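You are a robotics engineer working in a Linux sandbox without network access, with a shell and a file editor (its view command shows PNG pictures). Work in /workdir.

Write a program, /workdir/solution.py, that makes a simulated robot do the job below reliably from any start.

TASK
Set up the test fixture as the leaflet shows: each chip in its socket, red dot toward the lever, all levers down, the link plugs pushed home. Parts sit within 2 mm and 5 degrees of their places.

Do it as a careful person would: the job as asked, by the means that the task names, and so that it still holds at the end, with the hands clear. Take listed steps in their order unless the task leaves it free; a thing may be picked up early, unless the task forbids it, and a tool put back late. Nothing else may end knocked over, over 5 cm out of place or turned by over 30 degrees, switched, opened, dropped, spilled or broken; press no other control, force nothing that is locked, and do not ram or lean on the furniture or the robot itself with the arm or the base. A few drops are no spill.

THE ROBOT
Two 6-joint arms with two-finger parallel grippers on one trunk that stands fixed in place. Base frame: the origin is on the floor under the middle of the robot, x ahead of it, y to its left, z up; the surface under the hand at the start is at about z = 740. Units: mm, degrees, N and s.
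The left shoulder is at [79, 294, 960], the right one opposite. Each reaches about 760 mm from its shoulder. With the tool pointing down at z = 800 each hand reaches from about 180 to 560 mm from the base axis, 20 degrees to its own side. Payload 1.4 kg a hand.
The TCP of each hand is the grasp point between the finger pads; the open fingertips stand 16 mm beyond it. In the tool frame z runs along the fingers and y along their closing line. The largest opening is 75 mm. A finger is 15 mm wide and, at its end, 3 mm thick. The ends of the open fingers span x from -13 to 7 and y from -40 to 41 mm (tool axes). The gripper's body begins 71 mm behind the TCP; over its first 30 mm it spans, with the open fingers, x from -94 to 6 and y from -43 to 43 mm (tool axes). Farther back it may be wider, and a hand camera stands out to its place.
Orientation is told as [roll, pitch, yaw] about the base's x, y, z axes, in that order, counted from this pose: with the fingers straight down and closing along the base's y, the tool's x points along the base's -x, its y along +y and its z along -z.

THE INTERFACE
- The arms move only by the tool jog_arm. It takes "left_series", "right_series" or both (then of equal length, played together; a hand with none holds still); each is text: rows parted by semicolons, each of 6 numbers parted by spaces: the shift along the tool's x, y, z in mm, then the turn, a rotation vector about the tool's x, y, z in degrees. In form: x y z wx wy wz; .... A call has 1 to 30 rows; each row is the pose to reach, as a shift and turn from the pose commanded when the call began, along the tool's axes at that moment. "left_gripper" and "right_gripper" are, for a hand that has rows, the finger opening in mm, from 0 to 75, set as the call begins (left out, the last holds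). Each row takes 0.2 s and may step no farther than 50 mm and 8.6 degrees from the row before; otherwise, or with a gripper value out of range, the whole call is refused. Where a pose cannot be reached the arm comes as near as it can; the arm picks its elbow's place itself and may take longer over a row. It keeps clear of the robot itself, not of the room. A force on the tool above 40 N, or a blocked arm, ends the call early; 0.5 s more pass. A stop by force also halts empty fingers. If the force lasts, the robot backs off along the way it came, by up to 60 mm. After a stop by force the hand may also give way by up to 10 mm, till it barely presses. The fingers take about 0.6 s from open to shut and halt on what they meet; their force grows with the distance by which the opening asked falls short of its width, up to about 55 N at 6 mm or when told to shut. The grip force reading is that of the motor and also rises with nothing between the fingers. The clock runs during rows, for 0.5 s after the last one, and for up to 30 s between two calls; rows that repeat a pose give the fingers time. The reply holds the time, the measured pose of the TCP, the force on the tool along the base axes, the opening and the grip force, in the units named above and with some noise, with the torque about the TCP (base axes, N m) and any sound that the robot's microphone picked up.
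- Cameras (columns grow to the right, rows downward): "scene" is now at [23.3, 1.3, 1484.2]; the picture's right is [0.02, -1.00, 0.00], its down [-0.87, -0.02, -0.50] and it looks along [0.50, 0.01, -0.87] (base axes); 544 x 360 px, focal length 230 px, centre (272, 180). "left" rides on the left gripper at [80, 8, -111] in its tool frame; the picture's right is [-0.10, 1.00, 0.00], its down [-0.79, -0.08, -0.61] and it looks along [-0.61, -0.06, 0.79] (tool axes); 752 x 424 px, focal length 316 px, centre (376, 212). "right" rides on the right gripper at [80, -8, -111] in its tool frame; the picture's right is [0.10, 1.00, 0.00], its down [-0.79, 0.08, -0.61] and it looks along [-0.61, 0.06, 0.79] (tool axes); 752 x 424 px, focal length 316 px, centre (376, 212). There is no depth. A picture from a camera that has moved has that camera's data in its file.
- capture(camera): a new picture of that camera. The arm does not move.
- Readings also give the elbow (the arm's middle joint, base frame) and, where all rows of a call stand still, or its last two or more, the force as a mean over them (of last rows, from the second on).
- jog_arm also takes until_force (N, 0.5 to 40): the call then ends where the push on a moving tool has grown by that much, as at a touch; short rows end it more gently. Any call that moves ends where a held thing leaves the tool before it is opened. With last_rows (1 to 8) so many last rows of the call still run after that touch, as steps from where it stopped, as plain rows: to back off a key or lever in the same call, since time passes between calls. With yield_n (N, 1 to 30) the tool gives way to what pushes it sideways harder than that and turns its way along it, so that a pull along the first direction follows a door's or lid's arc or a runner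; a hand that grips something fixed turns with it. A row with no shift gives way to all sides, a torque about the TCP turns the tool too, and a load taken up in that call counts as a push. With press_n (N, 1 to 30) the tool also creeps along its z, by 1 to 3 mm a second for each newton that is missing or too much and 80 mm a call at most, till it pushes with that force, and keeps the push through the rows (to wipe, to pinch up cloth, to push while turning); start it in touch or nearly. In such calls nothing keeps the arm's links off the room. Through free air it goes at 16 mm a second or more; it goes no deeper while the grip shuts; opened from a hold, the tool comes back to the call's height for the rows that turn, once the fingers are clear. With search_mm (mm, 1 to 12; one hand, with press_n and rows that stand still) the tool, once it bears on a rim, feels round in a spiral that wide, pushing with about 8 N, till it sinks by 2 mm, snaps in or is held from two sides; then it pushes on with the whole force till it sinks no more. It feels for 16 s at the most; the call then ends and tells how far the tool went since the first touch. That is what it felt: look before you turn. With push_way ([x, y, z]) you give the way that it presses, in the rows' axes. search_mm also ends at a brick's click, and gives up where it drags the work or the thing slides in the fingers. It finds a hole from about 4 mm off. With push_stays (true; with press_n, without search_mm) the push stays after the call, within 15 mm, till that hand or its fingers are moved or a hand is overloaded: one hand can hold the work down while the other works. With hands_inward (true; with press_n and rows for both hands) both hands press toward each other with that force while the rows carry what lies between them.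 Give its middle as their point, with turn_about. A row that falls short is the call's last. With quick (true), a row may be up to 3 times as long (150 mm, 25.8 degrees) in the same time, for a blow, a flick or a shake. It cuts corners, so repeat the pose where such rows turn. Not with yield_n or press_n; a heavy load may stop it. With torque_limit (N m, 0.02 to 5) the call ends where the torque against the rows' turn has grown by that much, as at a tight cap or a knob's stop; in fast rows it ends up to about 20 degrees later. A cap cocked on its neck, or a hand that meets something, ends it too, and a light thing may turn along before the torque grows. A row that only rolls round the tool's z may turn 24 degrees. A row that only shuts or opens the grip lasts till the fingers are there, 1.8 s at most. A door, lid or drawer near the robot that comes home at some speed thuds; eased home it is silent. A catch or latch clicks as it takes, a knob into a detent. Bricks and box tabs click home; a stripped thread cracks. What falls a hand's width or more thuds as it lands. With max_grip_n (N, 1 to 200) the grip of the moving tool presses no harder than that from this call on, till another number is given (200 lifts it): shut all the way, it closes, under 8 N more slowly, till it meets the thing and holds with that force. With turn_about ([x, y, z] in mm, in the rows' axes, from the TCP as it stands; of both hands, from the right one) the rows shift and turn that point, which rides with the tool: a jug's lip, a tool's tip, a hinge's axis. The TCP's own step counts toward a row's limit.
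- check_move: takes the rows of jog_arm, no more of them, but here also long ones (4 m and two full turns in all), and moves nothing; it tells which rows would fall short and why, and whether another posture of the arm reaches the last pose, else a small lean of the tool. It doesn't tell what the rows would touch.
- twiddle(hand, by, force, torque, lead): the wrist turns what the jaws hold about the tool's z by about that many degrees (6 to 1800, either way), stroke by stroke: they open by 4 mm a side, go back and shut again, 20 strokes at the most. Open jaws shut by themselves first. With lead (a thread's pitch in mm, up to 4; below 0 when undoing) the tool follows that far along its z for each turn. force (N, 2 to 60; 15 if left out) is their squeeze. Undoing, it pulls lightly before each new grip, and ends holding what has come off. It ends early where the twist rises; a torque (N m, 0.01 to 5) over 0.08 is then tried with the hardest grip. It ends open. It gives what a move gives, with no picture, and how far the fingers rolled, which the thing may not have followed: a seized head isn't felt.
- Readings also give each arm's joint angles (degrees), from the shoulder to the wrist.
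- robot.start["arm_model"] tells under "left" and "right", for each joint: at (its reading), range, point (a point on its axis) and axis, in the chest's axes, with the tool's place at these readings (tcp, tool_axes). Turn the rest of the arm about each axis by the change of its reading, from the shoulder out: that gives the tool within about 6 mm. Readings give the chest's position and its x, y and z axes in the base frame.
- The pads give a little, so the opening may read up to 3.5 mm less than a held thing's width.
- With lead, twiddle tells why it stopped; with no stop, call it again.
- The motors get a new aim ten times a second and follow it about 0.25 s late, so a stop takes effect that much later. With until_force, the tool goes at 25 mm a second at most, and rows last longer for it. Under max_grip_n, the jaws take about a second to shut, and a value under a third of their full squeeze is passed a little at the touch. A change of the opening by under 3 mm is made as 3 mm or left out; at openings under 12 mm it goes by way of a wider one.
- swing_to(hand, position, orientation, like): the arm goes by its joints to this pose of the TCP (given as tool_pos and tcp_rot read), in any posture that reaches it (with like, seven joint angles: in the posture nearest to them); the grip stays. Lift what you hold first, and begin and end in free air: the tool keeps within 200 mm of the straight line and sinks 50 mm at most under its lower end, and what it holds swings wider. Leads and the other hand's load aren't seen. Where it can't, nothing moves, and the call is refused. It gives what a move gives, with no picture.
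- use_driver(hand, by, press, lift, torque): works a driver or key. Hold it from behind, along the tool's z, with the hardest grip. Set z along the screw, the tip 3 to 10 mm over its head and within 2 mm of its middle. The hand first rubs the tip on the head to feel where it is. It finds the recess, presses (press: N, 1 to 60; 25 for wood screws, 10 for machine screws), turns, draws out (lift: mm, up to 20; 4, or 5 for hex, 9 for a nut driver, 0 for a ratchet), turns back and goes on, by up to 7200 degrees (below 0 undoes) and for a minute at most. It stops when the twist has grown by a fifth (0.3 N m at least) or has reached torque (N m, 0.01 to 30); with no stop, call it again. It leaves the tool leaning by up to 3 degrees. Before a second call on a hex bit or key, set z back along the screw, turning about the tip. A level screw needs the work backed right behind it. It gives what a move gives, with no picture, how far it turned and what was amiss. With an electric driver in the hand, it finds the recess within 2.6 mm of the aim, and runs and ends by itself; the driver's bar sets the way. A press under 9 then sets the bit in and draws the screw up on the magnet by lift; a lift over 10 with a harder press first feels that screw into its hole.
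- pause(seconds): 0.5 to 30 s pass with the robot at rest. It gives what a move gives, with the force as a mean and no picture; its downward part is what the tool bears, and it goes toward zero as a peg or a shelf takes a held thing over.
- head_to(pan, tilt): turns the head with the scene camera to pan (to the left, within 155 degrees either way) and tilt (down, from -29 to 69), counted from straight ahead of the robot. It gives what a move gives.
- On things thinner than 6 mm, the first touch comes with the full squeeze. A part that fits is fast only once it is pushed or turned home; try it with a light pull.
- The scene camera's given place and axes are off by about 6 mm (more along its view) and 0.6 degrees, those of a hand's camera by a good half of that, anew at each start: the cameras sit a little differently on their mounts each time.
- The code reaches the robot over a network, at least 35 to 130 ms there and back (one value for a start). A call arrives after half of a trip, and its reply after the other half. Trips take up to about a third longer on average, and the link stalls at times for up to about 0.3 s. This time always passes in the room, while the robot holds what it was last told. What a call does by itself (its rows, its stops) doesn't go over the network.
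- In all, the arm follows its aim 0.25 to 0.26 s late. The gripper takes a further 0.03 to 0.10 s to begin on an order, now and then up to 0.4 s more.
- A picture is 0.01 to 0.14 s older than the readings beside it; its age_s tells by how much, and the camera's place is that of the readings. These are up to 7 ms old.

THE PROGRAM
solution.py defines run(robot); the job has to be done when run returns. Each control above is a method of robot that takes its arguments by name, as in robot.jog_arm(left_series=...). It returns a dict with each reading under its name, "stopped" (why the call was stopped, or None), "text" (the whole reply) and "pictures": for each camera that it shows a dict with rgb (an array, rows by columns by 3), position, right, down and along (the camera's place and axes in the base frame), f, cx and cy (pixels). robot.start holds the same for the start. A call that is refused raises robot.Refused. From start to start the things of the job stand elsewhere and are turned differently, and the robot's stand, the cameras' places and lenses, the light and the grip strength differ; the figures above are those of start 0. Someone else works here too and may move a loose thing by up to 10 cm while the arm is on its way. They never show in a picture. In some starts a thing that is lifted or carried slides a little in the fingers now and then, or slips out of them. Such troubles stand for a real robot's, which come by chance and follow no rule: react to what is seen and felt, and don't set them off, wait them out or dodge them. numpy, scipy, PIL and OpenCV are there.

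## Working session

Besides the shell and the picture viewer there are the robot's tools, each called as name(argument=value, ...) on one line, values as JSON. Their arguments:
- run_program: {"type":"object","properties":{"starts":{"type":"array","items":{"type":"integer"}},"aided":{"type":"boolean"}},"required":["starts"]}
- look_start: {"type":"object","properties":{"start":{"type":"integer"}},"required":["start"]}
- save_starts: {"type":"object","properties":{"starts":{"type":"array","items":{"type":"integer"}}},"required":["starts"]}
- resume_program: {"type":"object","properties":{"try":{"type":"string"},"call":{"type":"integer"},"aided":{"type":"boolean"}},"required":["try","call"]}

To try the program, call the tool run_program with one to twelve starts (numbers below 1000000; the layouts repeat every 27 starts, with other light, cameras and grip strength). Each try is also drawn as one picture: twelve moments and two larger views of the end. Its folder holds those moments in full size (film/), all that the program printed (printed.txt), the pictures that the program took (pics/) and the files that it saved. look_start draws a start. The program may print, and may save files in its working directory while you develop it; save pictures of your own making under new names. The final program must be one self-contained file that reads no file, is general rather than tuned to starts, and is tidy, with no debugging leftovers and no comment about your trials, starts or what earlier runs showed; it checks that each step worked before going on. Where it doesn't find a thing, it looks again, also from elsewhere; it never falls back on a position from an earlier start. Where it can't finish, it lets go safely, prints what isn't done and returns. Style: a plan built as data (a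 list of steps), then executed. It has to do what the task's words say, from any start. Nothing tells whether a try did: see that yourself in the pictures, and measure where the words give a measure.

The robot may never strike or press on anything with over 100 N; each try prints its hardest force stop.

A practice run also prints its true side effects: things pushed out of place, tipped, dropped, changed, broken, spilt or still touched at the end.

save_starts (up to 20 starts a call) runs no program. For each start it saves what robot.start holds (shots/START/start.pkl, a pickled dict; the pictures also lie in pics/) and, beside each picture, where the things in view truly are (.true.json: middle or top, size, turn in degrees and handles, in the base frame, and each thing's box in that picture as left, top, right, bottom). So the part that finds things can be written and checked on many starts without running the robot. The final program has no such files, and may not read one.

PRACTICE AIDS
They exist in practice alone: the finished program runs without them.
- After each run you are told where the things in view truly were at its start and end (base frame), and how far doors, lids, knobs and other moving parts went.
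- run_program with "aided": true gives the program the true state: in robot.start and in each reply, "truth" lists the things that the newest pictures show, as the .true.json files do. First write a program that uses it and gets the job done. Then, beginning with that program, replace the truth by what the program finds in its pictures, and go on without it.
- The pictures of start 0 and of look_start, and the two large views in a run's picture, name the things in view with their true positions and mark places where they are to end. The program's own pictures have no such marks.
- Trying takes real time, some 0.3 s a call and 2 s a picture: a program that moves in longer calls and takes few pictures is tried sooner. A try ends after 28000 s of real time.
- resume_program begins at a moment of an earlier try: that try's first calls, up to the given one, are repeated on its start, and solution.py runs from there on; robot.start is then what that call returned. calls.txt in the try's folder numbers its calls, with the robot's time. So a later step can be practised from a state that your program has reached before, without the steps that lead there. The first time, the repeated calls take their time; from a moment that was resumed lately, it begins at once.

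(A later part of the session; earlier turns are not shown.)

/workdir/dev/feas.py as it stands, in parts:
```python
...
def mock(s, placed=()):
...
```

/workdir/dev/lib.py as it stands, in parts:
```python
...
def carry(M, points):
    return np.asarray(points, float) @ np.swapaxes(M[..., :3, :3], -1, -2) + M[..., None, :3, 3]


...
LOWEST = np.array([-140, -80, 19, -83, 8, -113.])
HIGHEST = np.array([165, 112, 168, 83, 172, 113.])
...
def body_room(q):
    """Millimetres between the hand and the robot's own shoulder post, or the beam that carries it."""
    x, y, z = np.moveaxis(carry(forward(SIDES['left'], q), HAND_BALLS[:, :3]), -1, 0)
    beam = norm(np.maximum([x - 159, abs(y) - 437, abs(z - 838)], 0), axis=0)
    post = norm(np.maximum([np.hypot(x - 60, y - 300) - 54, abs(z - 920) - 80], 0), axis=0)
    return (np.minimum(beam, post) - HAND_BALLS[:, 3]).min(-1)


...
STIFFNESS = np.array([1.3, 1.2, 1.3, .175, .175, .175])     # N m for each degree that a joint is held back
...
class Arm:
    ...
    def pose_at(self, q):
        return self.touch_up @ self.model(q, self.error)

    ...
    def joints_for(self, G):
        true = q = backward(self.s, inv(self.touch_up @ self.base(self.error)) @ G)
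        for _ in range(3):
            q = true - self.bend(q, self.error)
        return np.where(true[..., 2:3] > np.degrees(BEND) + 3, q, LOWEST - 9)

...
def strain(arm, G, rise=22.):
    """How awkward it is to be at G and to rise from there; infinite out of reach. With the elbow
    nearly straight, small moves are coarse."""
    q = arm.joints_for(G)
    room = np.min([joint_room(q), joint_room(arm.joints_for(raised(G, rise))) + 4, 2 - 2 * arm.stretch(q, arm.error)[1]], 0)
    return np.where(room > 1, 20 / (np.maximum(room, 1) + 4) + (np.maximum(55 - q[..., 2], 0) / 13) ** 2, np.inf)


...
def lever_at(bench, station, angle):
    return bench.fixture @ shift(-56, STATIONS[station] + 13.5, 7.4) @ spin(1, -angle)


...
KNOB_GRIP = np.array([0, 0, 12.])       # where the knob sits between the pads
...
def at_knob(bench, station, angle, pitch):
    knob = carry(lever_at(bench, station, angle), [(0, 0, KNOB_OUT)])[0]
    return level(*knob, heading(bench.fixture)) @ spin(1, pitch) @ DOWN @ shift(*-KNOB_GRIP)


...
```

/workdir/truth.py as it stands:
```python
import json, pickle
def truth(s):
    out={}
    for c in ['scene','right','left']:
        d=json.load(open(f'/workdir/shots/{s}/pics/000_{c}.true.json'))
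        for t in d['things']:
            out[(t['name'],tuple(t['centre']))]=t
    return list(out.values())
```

```bash
cd /workdir && cat src/80_plugs.py src/90_plan.py dev/rec.py exp/l3.py; cat dev/o.sh dev/lv.py
```

```text
# ---------------------------------------------------------------- plugs
# A hand that holds a plug upright has its camera level with the board and the jack out of sight,
# so the pins feel for their holes. The wrist is too weak at that tilt to push the plug home.

PIN_TIPS = shift(z=-PIN_LENGTH)


def jack_of(bench, station):
    return bench.fixture @ shift(JACK_X, STATIONS[station])


def pins_depth(arm, jack):
    """How far the tips of the held plug's pins are below the board's top."""
    return -(inv(jack) @ arm.pose @ arm.hold @ PIN_TIPS)[2, 3]


def bear_down(arm, X, force, rub=np.zeros((0, 3))):
    """Press on the held plug, whose pins' tips are at X."""
    arm.lean(X @ inv(arm.hold @ PIN_TIPS), np.array([0, 0, -force]), carry(arm.hold, [(0, 0, -8)])[0], 4, rub @ X[:3, :3].T)


def spiral(first, last):
    radii = np.arange(first, last, .15)
    return radii[:, None] * np.c_[np.cos(6 * radii), .7 * np.sin(6 * radii), 0 * radii]


def plug_gap(bench, arm, plug, G):
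    """How far a plug that stands in its jack is from home, seen from over the grasp G; None if it is not there."""
    jack = jack_of(bench, plug.home)
    for rise in (28, 45, 70):
        bench.travel(arm, bench.above(arm, G, rise), 42)
        view = bench.look(arm)
        fit = max((Fit([view], unhidden(bench, plug, X), X, (.3, .8, 2, 1, 1.5, 1), X @ PIN_TIPS, reaches=(2.5, 2, 2))
                   for X in (raised(jack, gap) for gap in np.arange(0, 13, 1.5))), key=lambda fit: fit.share * fit.count)
        note('  gap', fit.share, fit.count, parts(inv(jack) @ fit.pose), view.placed)  #dev
        if view.placed and fit.share > .6 and fit.count > 25:
            plug.pose = fit.pose
            return (inv(jack) @ fit.pose)[2, 3]
    return None


def push_home(bench, plug):
    """Take a plug that stands in its jack with a steep hand, and bear on it harder and harder till it snaps."""
    options = [(arm, jack_of(bench, plug.home) @ shift(z=17) @ pointing(pitch) @ shift(*-PAD), abs(pitch + 20) / 6)
               for arm in bench.arms for pitch in range(-20, -41, -5)]
    arm, G, _ = min(options, key=lambda option: strain(*option[:2]) + option[2] + option[0].parked)
    gap, snapped = plug_gap(bench, arm, plug, G), False
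    for strongest in (28, 32, 36, 36):
        if gap is None:
            return snapped
        try:
            arm.glide(raised(G, gap), 5)
            bench.look(arm)
            arm.settle(raised(G, gap), within=1, tries=3)
            arm.grip(0, 200, 6)
            for force in range(12, strongest + 1, 4):
                arm.lean(G, np.array([0, 0, -force]), PAD, 2)
                note('  push', force, parts(inv(G) @ arm.pose), arm.force, arm.heard, arm.opening)  #dev
                if 'snap' in arm.heard:
                    snapped = True
                    arm.lean(G, np.array([0, 0, -min(force + 10, 34)]), PAD, 3)
                    break
            arm.lean(arm.pose, np.zeros(3), PAD, 4)
        except Trouble as error:
            note('TROUBLE', error)  #dev
        arm.grip(42)
        arm.glide(raised(arm.pose, 28), 6)
        gap = plug_gap(bench, arm, plug, G)
        if gap is not None and gap < .8:
            return True
    return snapped


def insert_plug(bench, arm, station):
    """Rub the pins over the board in a widening spiral till they sink into their holes, let go and push."""
    plug, jack = arm.load, jack_of(bench, station)
    aim = jack @ shift(1.5)
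    bench.travel(arm, raised(aim, 16) @ inv(arm.hold @ PIN_TIPS))
    check_hold(bench, arm, bench.look(arm))
    arm.glide(raised(aim, 3) @ inv(arm.hold @ PIN_TIPS), 5)
    check_hold(bench, arm, bench.look(arm))
    note('  hover', parts(inv(jack) @ arm.pose @ arm.hold @ PIN_TIPS))  #dev
    for radius in (1, 2.8, 4.6, 6.4):
        bear_down(arm, aim, 6, spiral(radius, radius + 1.8))
        note('  rubbed', parts(inv(jack) @ arm.pose @ arm.hold @ PIN_TIPS), arm.force)  #dev
        if pins_depth(arm, jack) > 4.2:
            bear_down(arm, raised(jack, -8), 8)
            break
    arm.lean(arm.pose, np.zeros(3), PAD, 3)
    note('  relaxed', parts(inv(jack) @ arm.pose @ arm.hold @ PIN_TIPS), arm.force)  #dev
    if pins_depth(arm, jack) < 4.5:
        arm.glide(raised(arm.pose, 18), 4)
        return False
    let_go(bench, arm, 42)
    plug.pose, plug.home = raised(jack, 7), station
    if not push_home(bench, plug):
        bench.lose(plug)
        raise Trouble(f'the {plug.colour} plug is not home in its jack')
    return True


def put_plug(bench, station, colour):
    bring(bench, Plug, colour, jack_of(bench, station), lambda arm: insert_plug(bench, arm, station))


# ---------------------------------------------------------------- the plan

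CHIPS = ('white', 'purple', 'grey', 'purple', 'white', 'grey')      # sockets 1 to 6, as on the leaflet
PLUGS = {0: 'red', 2: 'yellow', 3: 'blue', 5: 'white'}              # jacks A, C, D and F


def how_far_back(bench, colour):
    with suppress(Trouble):
        return (inv(bench.fixture) @ search(bench, Plug, colour)[0].pose)[0, 3]
    return -np.inf


def make_plan(bench):
    """Steps as (name, action, arguments, the step that it needs). The plugs that lie farthest back
    come first, as a plug in its jack is in the way of those behind the board."""
    chips = [(f'{colour} chip in socket {k + 1}', put_chip, (k, colour), None) for k, colour in enumerate(CHIPS)]
    levers = [(f'lever {k + 1} down', close_lever, (k,), chip[0]) for k, chip in enumerate(chips)]
    plugs = [(f'{colour} plug home in jack {"ABCDEF"[k]}', put_plug, (k, colour), None)
             for k, colour in sorted(PLUGS.items(), key=lambda item: -how_far_back(bench, item[1]))]
    return chips + levers + plugs


def run(robot):
    bench, undone = Bench(robot), []
    try:
        bench.get_bearings()
    except Trouble as error:
        print(f'Nothing is done: {error}')
        return
    keep('fixture', bench.fixture)  #dev
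    for name, action, arguments, needed in make_plan(bench):
        try:
            note('STEP', name)  #dev
            if needed in undone:
                raise Trouble(f'it needs the {needed}')
            action(bench, *arguments)
        except Trouble as error:
            print(f'Not done: {name} ({error})')
            undone.append(name)
            empty_hands(bench)
    for arm in bench.arms:
        with suppress(Trouble):
            bench.park(arm)
    if not undone:
        print('The fixture is set up.')
import pickle, time, traceback
np.set_printoptions(precision=2, suppress=True, linewidth=200)
OUT = open('out.txt', 'w')
LOG = open('log.pk2', 'wb')
def note(*a):
    print('[%d]' % Recorder.calls, *[round(float(x), 2) if isinstance(x, (float, np.floating)) else x for x in a], file=OUT, flush=True)
def keep(*a):
    if a[0] == 'view': a = a[:2] + ({**a[2], 'rgb': cv2.imencode('.png', a[2]['rgb'], [16, 1])[1]},) + a[3:]
    pickle.dump((Recorder.calls,) + a, LOG)
class Recorder:
    calls = 0
    def __init__(s, robot):
        s.robot = robot; s.start = robot.start; s.Refused = robot.Refused; s.truth = None
    def __getattr__(s, name):
        def call(**kw):
            if Recorder.calls > 1150: raise RuntimeError('too many calls')
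            t0 = time.time(); d = getattr(s.robot, name)(**kw); Recorder.calls += 1; d['wall'] = time.time() - t0
            if d.get('truth'): s.truth = d['truth']
            keep('call', name, kw, {k: v for k, v in d.items() if k != 'pictures'})
            return d
        return call
def recorded(main):
    def run(robot):
        try:
            main(Recorder(robot))
        except Exception:
            print(traceback.format_exc()[-300:]); note(traceback.format_exc())
        finally:
            LOG.close()
    return run
import cProfile, pstats, io
_recorded = recorded
def recorded(main):
    inner = _recorded(main)
    def run(robot):
        prof = cProfile.Profile(time.process_time); prof.runcall(inner, robot)
        text = io.StringIO(); pstats.Stats(prof, stream=text).sort_stats('cumtime').print_stats('solution', 32)
        open('profile.txt', 'w').write(text.getvalue())
    return run

def true_lever(b, k):
    for t in b.robot.truth or []:
        if t['name'] == 'socket %s lever' % 'one two three four five six'.split()[k]:
            return [v for key, v in t.items() if key in ('angle', 'turned_to', 'value', 'at', 'now')] or t
def run(robot):
    global KNOB_SQUEEZE
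    b = Bench(robot); b.get_bearings(); keep('fixture', b.fixture)
    for k, KNOB_SQUEEZE in enumerate((30, 22, 16, 12, 9, 16)):
        note('STEP lever', k, KNOB_SQUEEZE)
        try: close_lever(b, k)
        except Trouble as t: print(k, t)
#!/bin/bash
# o.sh RUN a b [exclude-regex]
awk -F'[][]' -v a=$2 -v b=$3 '$2>=a && $2<=b' /workdir/runs/$1/out.txt | grep -v "${4:-sight\|settled}" | sed 's/  */ /g; s/\[ /[/g' | cut -c1-150
import glob,sys
for f in sorted(glob.glob(f'/workdir/runs/{sys.argv[1]}*/out.txt')):
    print(f[18:-8]); cur=None; seq=[]
    for line in list(open(f))+['[0] STEP end']:
        if 'STEP' in line:
            if cur and seq: print('  ',cur,' '.join(seq[:34]))
            cur=' '.join(line.split()[3:5]) if 'STEP lever' in line else None; seq=[]; last=0
        elif cur:
            w=line.split()
            if w[1]=='turn':
                a=float(w[3])
                if abs(a-last)>2 : seq.append('%.0f:%.0f'%(float(w[2]),a)); last=a
            elif w[1]=='knob': seq.append(w[2][0]+w[3])
            elif w[1]=='lever': seq.append('(%s)'%w[3].split('.')[0])
            elif w[1]=='TROUBLE': seq.append('X')
```

```bash
cd /workdir && python3 dev/lv.py 026 | cut -c1-230; python3 dev/lv.py 027 | cut -c1-230
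```

```text
start102
   1 down (0) l-15 19:5 19:11 19:25 19:56 19:86 19:95 (91)
   2 down (0) l-15 5:3 23:8 23:12 23:35 23:61 23:86 23:94 (91)
   3 down (0) l-15 21:2 23:6 23:21 23:48 23:77 23:94 (91)
   4 down (0) l-25 21:5 23:32 23:70 23:94 (91)
   5 down (0) r-15 5:2 19:6 21:26 21:52 21:78 21:89 21:95 (91)
   6 down (0) r-15 21:11 21:38 21:69 21:88 21:94 (91)
start103
   1 down (0) r-25 21:5 23:31 23:68 23:96 (91)
   2 down (0) r-15 19:22 19:57 19:87 19:94 (91)
   3 down (0) r-15 19:3 21:27 21:59 21:91 21:94 (91)
   4 down (0) r-15 23:25 23:53 23:72 23:92 (91)
   5 down (0) r-15 21:7 21:25 21:54 21:78 21:93 (91)
   6 down (0) r-15 21:7 21:29 21:61 21:83 21:94 (91)
start105
   1 down (0) l-15 X (25) l-15 5:26 X (29) l-15 5:31 X (47) l-15 5:51 19:53 21:71 21:83 21:95 (88)
   2 down (0) l-15 21:28 21:63 21:85 21:92 (90)
   3 down (0) l-15 X (2) l-15 5:2 X (5) l-15 5:5 X (8) l-15 5:10 X (19) l-15 5:20 X (36) l-15 5:38 X
   4 down (0) l-15 5:2 17:23 17:46 17:72 17:83 17:96 (91)
   5 down (0) l-15 21:3 23:27 23:61 23:89 23:94 (91)
   6 down (0) l-15 21:25 21:60 21:91 (91)
start106
   1 down (0) l-5 X X X X X X
   2 down X X X X X X
   3 down X X X X X X
   4 down X X X X X X
   5 down X X X X X X
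   6 down X X X X X X
start107
   1 down (0) l-15 5:2 21:17 21:41 21:64 21:78 21:95 (91)
   2 down (0) l-15 5:2 21:5 23:22 23:44 23:71 23:85 23:96 (91)
   3 down (0) l-15 25:17 25:45 25:75 25:93 (91)
   4 down (0) l-15 23:7 23:26 23:55 23:86 23:95 (91)
   5 down (0) l-25 17:4 19:7 21:32 21:70 21:94 (91)
   6 down (0) r-15 23:8 23:23 X (19) r-15 5:21 X (35) r-15 5:37 23:57 23:76 23:95 (91)
start66
   1 down (0) l-15 X (27) l-15 5:28 23:51 23:74 23:91 23:96 (91)
   2 down (0) l-15 23:2 25:31 25:63 X (64) l-15 27:88 27:91 (91)
   3 down (0) l-15 5:4 15:11 15:23 15:43 15:64 15:67 17:73 17:78 19:95 (91)
   4 down (0) l-15 13:2 19:28 19:67 19:94 (91)
   5 down (0) l-25 5:3 17:5 19:16 19:32 19:60 19:82 19:98 (88) l-25 11:90 (88)
   6 down (0) r-15 21:4 23:31 23:65 23:87 23:95 (91)
start82
   1 down (0) l-15 17:2 19:23 19:52 19:83 19:94 (91)
   2 down (0) l-15 21:2 X (20) l-15 5:22 X (25) l-15 5:29 X (30) l-15 5:32 X (37) l-15 5:40 23:61 23:83 23:95 (91)
   3 down (0) l-15 5:3 19:8 21:27 21:55 21:77 21:94 (91)
   4 down (0) l-15 19:6 21:27 21:61 21:93 (91)
   5 down (0) l-25 19:2 21:22 21:54 21:82 21:94 (91)
   6 down (0) r-15 5:5 19:10 21:25 21:50 21:68 21:86 21:99 (91)
start87
   1 down (0) l-15 X (4) l-15 5:4 X (21) l-15 5:21 X (22) l-15 9:23 X (26) l-15 X (37) l-15 5:39 21:42 X
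   2 down (0) l-15 21:3 23:25 23:59 23:83 23:95 (91)
   3 down (0) l-15 5:6 13:13 13:20 13:30 13:46 13:69 13:86 13:97 (90)
   4 down (0) l-15 5:2 17:5 19:24 19:53 19:78 19:95 (91)
   5 down (0) l-25 23:3 25:25 25:56 25:90 25:94 (91)
   6 down (0) r-15 9:2 19:4 21:26 21:54 21:81 21:95 (91)
start96
   1 down (0) r-15 5:4 13:7 15:20 15:44 15:72 15:76 17:95 (90)
   2 down (0) r-15 21:23 21:60 21:91 21:94 (91)
   3 down (0) r-15 19:26 19:59 19:86 19:93 (91)
   4 down (0) r-15 21:24 21:57 21:84 21:94 (91)
   5 down (0) r-15 5:-3 21:27 21:62 21:84 21:94 (91)
   6 down (0) r-15 21:28 21:61 21:82 21:94 (91)
start99
   1 down (0) l-15 21:4 23:32 X (63) l-15 5:63 19:66 21:86 21:93 (91)
   2 down (0) l-15 5:7 13:14 13:22 13:38 13:59 13:76 13:92 13:97 (91)
   3 down (0) l-15 5:3 21:6 23:26 23:62 23:85 23:93 (91)
   4 down (0) l-15 21:18 21:51 21:83 21:96 (91)
   5 down (0) l-15 5:7 15:12 15:20 15:32 15:48 15:50 17:68 19:74 19:92 (91)
   6 down (0) r-15 23:7 23:27 23:60 23:84 23:95 (91)
start105
   0 30 (0) l-15 13:4 15:26 15:54 15:77 15:92 15:95 (90)
   1 22 (0) l-15 5:2 11:20 11:49 11:74 11:87 11:93 (90)
   2 16 (0) l-15 5:5 13:17 13:35 13:56 13:75 13:92 13:97 (89)
   3 12 (0) l-15 9:16 9:44 9:75 9:93 9:95 (90)
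   4 9 (0) l-15 9:2 11:19 11:49 11:85 11:97 (86) l-15 5:90 (88)
   5 16 (0) l-15 9:5 11:26 11:59 11:90 11:94 (91)
start107
   0 30 (0) l-15 15:3 17:18 17:43 17:72 17:90 17:95 (91)
   1 22 (0) l-15 5:3 19:13 19:21 19:36 19:59 19:72 19:80 19:89 19:97 (91)
   2 16 (0) l-15 5:-2 17:9 17:28 17:48 17:71 17:85 17:92 (91)
   3 12 (0) l-15 5:3 15:5 17:23 17:50 17:78 17:92 (91)
   4 9 (0) l-25 13:15 13:33 13:56 13:78 13:96 (89)
   5 16 (0) r-15 17:6 17:13 17:22 17:51 17:81 17:97 17:99 (91)
start87
   0 30 (0) l-15 5:3 15:9 15:19 15:34 15:58 15:74 15:88 15:95 (90)
   1 22 (0) l-15 13:4 15:23 15:52 15:80 15:94 (91)
   2 16 (0) l-15 7:2 9:15 9:39 9:69 9:91 9:94 (91)
   3 12 (0) l-15 11:8 11:21 11:40 11:65 11:86 11:94 11:96 (91)
   4 9 (0) l-25 15:14 15:28 15:55 15:83 15:95 (91)
   5 16 (0) r-15 15:9 15:25 15:45 15:67 15:84 15:94 (91)
```

```bash
cd /workdir && grep -n "STEP lever 1" runs/026_start106/out.txt; awk '/STEP lever 1/{f=1} f' runs/026_start106/out.txt | grep -v "sight" | head -40 | cut -c1-200; cat dev/jl.py; cat dev/feas.py | head -60; cat dev/layout.py
```

```text
251:[272] STEP lever 1 down
[272] STEP lever 1 down
[274]   lever 0 0.0 0.89 0.27
[278]   settled 2 [ 0.17  0.31  0.58  0.24  0.05 -0.36]
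[279]   knob left -5 5.9
[281]   turn 5.0 -0.04 [ 0.01 -0.06 21.74] [ 3.4  1.6 -1.6] True None
[283]   turn 7.0 -0.02 [ 0.01 -0.07 21.73] [ 4.8  5.1 -1.6] True None
[285]   turn 9.0 -0.03 [ 0.01 -0.08 21.7 ] [ 6.5  7.1 -1.3] True None
[287]   turn 11.0 0.0 [-0.   -0.08 21.67] [ 5.2  7.8 -1.3] True None
[289]   turn 13.0 0.13 [-0.05 -0.09 21.68] [ 8.8 10.3 -3. ] True None
[291]   turn 15.0 0.29 [-0.11 -0.08 21.68] [ 8.7  9.2 -4.3] True None
[292] TROUBLE the left arm was stopped: it cannot get there
[295] TROUBLE the left arm cannot reach that far
[296] TROUBLE the left arm cannot reach that far
[297] TROUBLE the left arm cannot reach that far
[298] TROUBLE the left arm cannot reach that far
[299] TROUBLE the left arm cannot reach that far
[300] STEP lever 2 down
[300] TROUBLE the left arm cannot reach that far
[301] TROUBLE the left arm cannot reach that far
[302] TROUBLE the left arm cannot reach that far
[303] TROUBLE the left arm cannot reach that far
[304] TROUBLE the left arm cannot reach that far
[305] TROUBLE the left arm cannot reach that far
[306] STEP lever 3 down
[306] TROUBLE the left arm cannot reach that far
[307] TROUBLE the left arm cannot reach that far
[308] TROUBLE the left arm cannot reach that far
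[309] TROUBLE the left arm cannot reach that far
[310] TROUBLE the left arm cannot reach that far
[311] TROUBLE the left arm cannot reach that far
[312] STEP lever 4 down
[312] TROUBLE the left arm cannot reach that far
[313] TROUBLE the left arm cannot reach that far
[314] TROUBLE the left arm cannot reach that far
[315] TROUBLE the left arm cannot reach that far
[316] TROUBLE the left arm cannot reach that far
[317] TROUBLE the left arm cannot reach that far
[318] STEP lever 5 down
[318] TROUBLE the left arm cannot reach that far
[319] TROUBLE the left arm cannot reach that far
import sys; sys.path.insert(0,'/workdir/dev')
from viz import *
run,a,b=sys.argv[1],int(sys.argv[2]),int(sys.argv[3]); cmd={}
for l in log(run):
    if l[1]!='call': continue
    n,_,name,kw,d=l
    if name=='swing_to':
        side=kw['hand']; cmd[side]=forward(SIDES[side],np.delete(kw['like'],2))
    elif name=='jog_arm':
        side='left' if 'left_series' in kw else 'right'; r=np.array([[float(x) for x in row.split()] for row in kw[side+'_series'].split(';')])
        cmd[side]=cmd[side]@pose(r[-1,:3],r[-1,3:])
        q=np.delete(d[side+'_joint angles'],2); c=backward(SIDES[side],cmd[side])
        if d['stopped']: cmd[side]=forward(SIDES[side],q)
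        if a<=n<=b: print(n,side[0],len(r),'cmd',c,'lag',c-q,'pos',d[side+'_tool_pos'],'F',d[side+'_ft_force'],d['stopped'] or '')
import sys, pickle; sys.path.insert(0,'/workdir/dev'); sys.path.insert(0,'/workdir')
from lib import *
from layout import fixture_of
from truth import truth
class R: pass
def mock(s, placed=()):
    r=R(); r.start=pickle.load(open(f'/workdir/shots/{s}/start.pkl','rb'))
    b=Bench(r); b.fixture=fixture_of(s); b.levers_down=set(range(6))
    for a in b.arms: a.q=PARKED.copy(); a.hub=b.fixture
    P=carry(inv(b.fixture),b.ground.places)
    b.ground.bare=(P[...,0]>-225)&(P[...,0]<330)&(abs(P[...,1])<620)&~((abs(P[...,0])<WALL_X)&(abs(P[...,1])<WALL_Y))
    T=truth(s); h=[t for t in T if 'holder' in t['name']]
    H=level(*h[0]['centre'],h[0]['yaw']) if h else b.fixture@level(-20,-283,0,-90)
    Q=carry(inv(H),b.ground.places); b.ground.bare&=~((abs(Q[...,0])<30)&(abs(Q[...,1])<85))
    Q=P-[-55,290,0]; b.ground.bare&=~((abs(Q[...,0])<90)&(abs(Q[...,1])<90))
    for k in range(6):
        c=Chip('white',seat_of(b,k)); c.home=k; b.things.append(c)
    for t in T:
        if 'link' in t['name']:
            X=level(*t['centre'][:2],746.5,t['yaw'])@shift(0,-8,0)@spin(2,-90)
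            b.things.append(Plug(t['name'].split()[0],X@LYING))
    return b
ST={'red':0,'yellow':2,'blue':3,'white':5}
if __name__=='__main__':
  for s in map(int,sys.argv[1:]) if sys.argv[1:] else range(27):
    b=mock(s); line=f'{s:2d} '
    for c,k in ST.items():
        p=b.loose(Plug,c)
        if not p: line+=f'{c[0]} ? | '; continue
        p=p[0]; out=[]
        for others in (0,1):
            keep_=list(b.things)
            if others:
                b.things=[t for t in b.things if t.home is not None or t is p]
                for c2,k2 in ST.items():
                    if c2!=c: q=Plug(c2,jack_of(b,k2)); q.home=k2; b.things.append(q)
            ro=Routes(b,p,jack_of(b,k)); cost,arm,g=ro.choose(); out.append((cost,arm,g)); b.things=keep_
        (c0,a0,g0),(c1,a1,g1)=out
        line+=f'{c[0]} {c0:5.1f} {a0.side[0] if a0 else "-"}{g0 if g0 is not None else "":>3} /{c1:5.1f} | '
    print(line,flush=True)
import sys; sys.path.insert(0,'/workdir/dev'); sys.path.insert(0,'/workdir')
from lib import *
from truth import truth
NUM='one two three four five six'.split()
def fixture_of(s):
    L=[t for t in truth(s) if 'lever' in t['name']]
    if not L: return None
    ax=np.array(L[0]['axis']); yaw=np.degrees(np.arctan2(ax[0],-ax[1])); R=spin(2,yaw)[:3,:3]
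    c=np.mean([np.array(t['pivot'])-R@[-56,138.5-50*NUM.index(t['name'].split()[1]),7.5] for t in L],0)
    return level(c[0],c[1],773.6,yaw)
if __name__=='__main__':
    from mont import mont
    ims=[]; k=.3
    for s in range(27):
        im=np.full((270,440,3),255,np.uint8); px=lambda P:np.c_[220-P[:,1]*k,275-P[:,0]*k].astype(np.int32)
        def box(M,a,b,col,fill=False,off=0):
            P=px(carry(M,[(-a,-b+off,0),(a,-b+off,0),(a,b+off,0),(-a,b+off,0)])); cv2.fillPoly(im,[P],col) if fill else cv2.polylines(im,[P],True,col,1)
        for y in (300,-300): cv2.circle(im,tuple(px(np.array([[60,y]]))[0].tolist()),int(560*k),(220,220,220),1)
        F=fixture_of(s)
        if F is not None: box(F,84,160,(0,140,0))
        for t in truth(s):
            if 'size' not in t: continue
            M=level(*t['centre'],t['yaw']); a,b,c=np.array(t['size'])/2
            if 'link' in t['name']:
                col={'red':(0,0,255),'yellow':(0,200,230),'blue':(255,0,0),'white':(120,120,120)}[t['name'].split()[0]]
                box(M,15,13,col,True,-8); box(M,9.5,8,col,False,13)
            elif 'chip rest'==t['name']: box(M,a,b,(0,0,0))
            elif 'holder' in t['name']: box(M,a,b,(150,100,150)); 
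            elif 'chip' not in t['name']: box(M,a,b,(200,200,0)); print(s,t['name'],t['centre'],t['yaw'],None if F is None else (inv(F)@M)[:2,3])
        ims.append(im)
    mont(ims,'v/a.png',4)
```

```bash
cd /workdir && python3 dev/jl.py 026_start106 272 300 | cut -c1-210; cat > dev/lf.py <<'E'
import sys; sys.path.insert(0,'/workdir/dev'); sys.path.insert(0,'/workdir')
from feas import *
def lean_aims(arm,G,force,point):
    q=arm.joints_for(G)
    places = carry(arm.pose_at(q + np.r_[np.zeros((1, 6)), .01 * np.eye(6)]), [point])[:, 0]
    return q + (places[1:] - places[0]) @ force / np.radians(.01) / 1000 / STIFFNESS
if __name__=='__main__':
  for s in map(int,sys.argv[1:]):
    b=mock(s)
    for k in range(6):
        for arm in b.arms:
            line=''
            for pitch in (25,15,5,-5,-15,-25,-35):
                st=float(strain(arm,np.array([at_knob(b,k,a,pitch) for a in (0,90)])).max())
                if not np.isfinite(st): continue
                A=np.array([lean_aims(arm,at_knob(b,k,a,pitch),-18*lever_at(b,k,a-15)[:3,0],KNOB_GRIP) for a in (0,45,90)])
                line+=' | %d: %.1f body %.0f/%.0f lim %.0f'%(pitch,st,body_room(arm.joints_for(at_knob(b,k,90,pitch))),body_room(A).min(),np.minimum(A-LOWEST,HIGHEST-A).min())
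            if line: print(s,k,arm.side[0],line)
E
python3 dev/lf.py 25 | cut -c1-250
```

```text
273 l 20 cmd [-20.03   7.4  131.41  41.65  92.59  24.14] lag [-0.03  0.3   0.31 -0.25  0.29 -0.26] pos [270.5, 364.7, 838.4] F [1.6, -0.5, 1.8] 
275 l 6 cmd [-19.52  11.01 134.04  35.34  92.7   24.16] lag [ 0.08  0.31  0.44 -0.36  0.2  -0.24] pos [271.6, 363.9, 814.5] F [-0.6, 0.7, 1.0] 
277 l 4 cmd [-19.52   9.98 134.04  36.01  92.07  24.16] lag [ 0.08 -0.42  0.24  0.21 -0.23 -0.24] pos [270.5, 362.7, 815.3] F [2.3, 0.8, -0.8] 
278 l 4 cmd [-19.52   9.98 134.04  35.41  92.07  24.23] lag [ 0.08 -0.42  0.14 -0.09 -0.23 -0.57] pos [271.5, 362.7, 814.8] F [1.5, 1.6, -0.7] 
279 l 6 cmd [-19.52   9.98 134.04  35.41  92.07  24.23] lag [ 0.18 -0.32  0.04  0.01 -0.13 -0.47] pos [271.6, 363.0, 814.7] F [1.4, 0.6, 0.5] 
280 l 4 cmd [-19.02  10.64 135.01  42.02  90.31  24.21] lag [ 0.48  0.34  1.01  6.02 -1.49 -0.49] pos [269.9, 360.3, 815.1] F [3.4, 1.6, -1.6] 
282 l 4 cmd [-18.72  10.68 135.62  45.01  88.95  24.28] lag [ 0.68  0.38  1.62  8.91 -2.75 -0.52] pos [269.6, 359.8, 815.4] F [4.8, 5.1, -1.6] 
284 l 4 cmd [-18.53  10.75 136.1   47.69  87.98  24.36] lag [ 0.87  0.45  2.1  11.59 -3.62 -0.44] pos [269.3, 358.8, 815.4] F [6.5, 7.1, -1.3] 
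286 l 4 cmd [-18.29  10.85 136.63  50.3   86.91  24.38] lag [ 1.01  0.55  2.63 14.   -4.49 -0.42] pos [269.1, 358.1, 815.4] F [5.2, 7.8, -1.3] 
288 l 4 cmd [-18.09  11.01 137.08  52.97  85.87  24.39] lag [ 1.21  0.71  3.08 16.67 -5.43 -0.51] pos [268.7, 357.6, 815.4] F [8.8, 10.3, -3.0] 
290 l 4 cmd [-17.95  11.11 137.62  55.55  84.82  24.48] lag [ 1.25  0.91  3.42 19.15 -6.38 -0.42] pos [267.4, 356.2, 815.5] F [8.7, 9.2, -4.3] 
292 l 4 cmd [-17.67  11.1  138.3   58.25  83.77  24.49] lag [ 1.53  0.9   4.   21.75 -7.43 -0.51] pos [266.8, 356.0, 814.9] F [8.4, 11.9, -3.9] 
293 l 4 cmd [-17.67  11.1  138.3   58.25  83.77  24.49] lag [ 0.33  0.3   0.5   2.95 -1.33 -0.51] pos [179.8, 304.5, 839.8] F [-0.6, 0.7, 0.1] 
294 l 10 cmd [-18.13   1.61 129.37  76.72  83.98  24.08] lag [-0.13 -9.19 -8.43 21.52 -1.22 -0.92] pos [179.7, 304.9, 839.6] F [-0.2, 0.9, -0.3] stopped in row 1 (left hand): the arm was blocked (arm near the r
296 l 4 cmd [-18.01  10.83 137.85  55.2   85.23  24.99] lag [ 0.09  0.03  0.05  0.    0.03 -0.01] pos [179.7, 305.0, 839.6] F [-0.3, -0.1, -0.9] 
297 l 4 cmd [-18.01  10.83 137.85  55.2   85.23  24.99] lag [ 0.09  0.03  0.05  0.    0.03 -0.01] pos [179.7, 305.0, 839.6] F [0.0, 0.4, -0.2] 
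298 l 4 cmd [-18.01  10.83 137.85  55.2   85.23  24.99] lag [ 0.09  0.03  0.05  0.    0.03 -0.01] pos [179.7, 305.0, 839.6] F [0.0, 0.1, -0.2] 
299 l 4 cmd [-18.01  10.83 137.85  55.2   85.23  24.99] lag [ 0.09  0.03  0.05  0.    0.03 -0.01] pos [179.7, 305.0, 839.6] F [-0.5, -1.2, -0.3] 
300 l 4 cmd [-18.01  10.83 137.85  55.2   85.23  24.99] lag [ 0.09  0.03  0.05  0.    0.03 -0.01] pos [179.7, 305.0, 839.6] F [0.3, 0.4, 0.2] 
25 0 l  | 25: 0.7 body 63/7 lim -0 | 15: 0.6 body 56/-12 lim 8 | 5: 0.7 body 48/-28 lim 18 | -5: 1.1 body 29/-34 lim 20 | -15: 2.5 body 8/-49 lim 11
25 1 l  | 25: 0.8 body 98/39 lim -0 | 15: 0.6 body 90/21 lim 9 | 5: 0.5 body 72/6 lim 18 | -5: 0.7 body 52/-2 lim 27 | -15: 1.0 body 31/-19 lim 19 | -25: 2.3 body 10/-32 lim 11
25 2 l  | 25: 0.8 body 134/73 lim -1 | 15: 0.6 body 120/57 lim 8 | 5: 0.5 body 101/44 lim 18 | -5: 0.5 body 81/34 lim 29 | -15: 0.6 body 60/20 lim 27 | -25: 0.8 body 41/-6 lim 21 | -35: 1.1 body 27/-33 lim 15
25 3 l  | 25: 1.0 body 169/110 lim -3 | 15: 0.6 body 151/96 lim 7 | 5: 0.5 body 132/82 lim 17 | -5: 0.4 body 112/73 lim 27 | -15: 0.4 body 93/50 lim 37 | -25: 0.5 body 75/24 lim 32 | -35: 0.6 body 62/3 lim 27
25 4 l  | 25: 1.2 body 201/148 lim -6 | 15: 0.8 body 183/134 lim 5 | 5: 0.6 body 164/121 lim 15 | -5: 0.5 body 145/107 lim 25 | -15: 0.4 body 126/81 lim 34 | -25: 0.4 body 110/57 lim 44 | -35: 0.4 body 97/34 lim 39
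25 5 l  | 25: 2.1 body 234/186 lim -11 | 15: 1.0 body 216/171 lim 0 | 5: 0.7 body 197/158 lim 10 | -5: 0.5 body 178/139 lim 20 | -15: 0.4 body 160/113 lim 30 | -25: 0.4 body 144/87 lim 39 | -35: 0.4 body 133/66 lim 44
25 5 r  | -35: 2.9 body 133/69 lim 20
```

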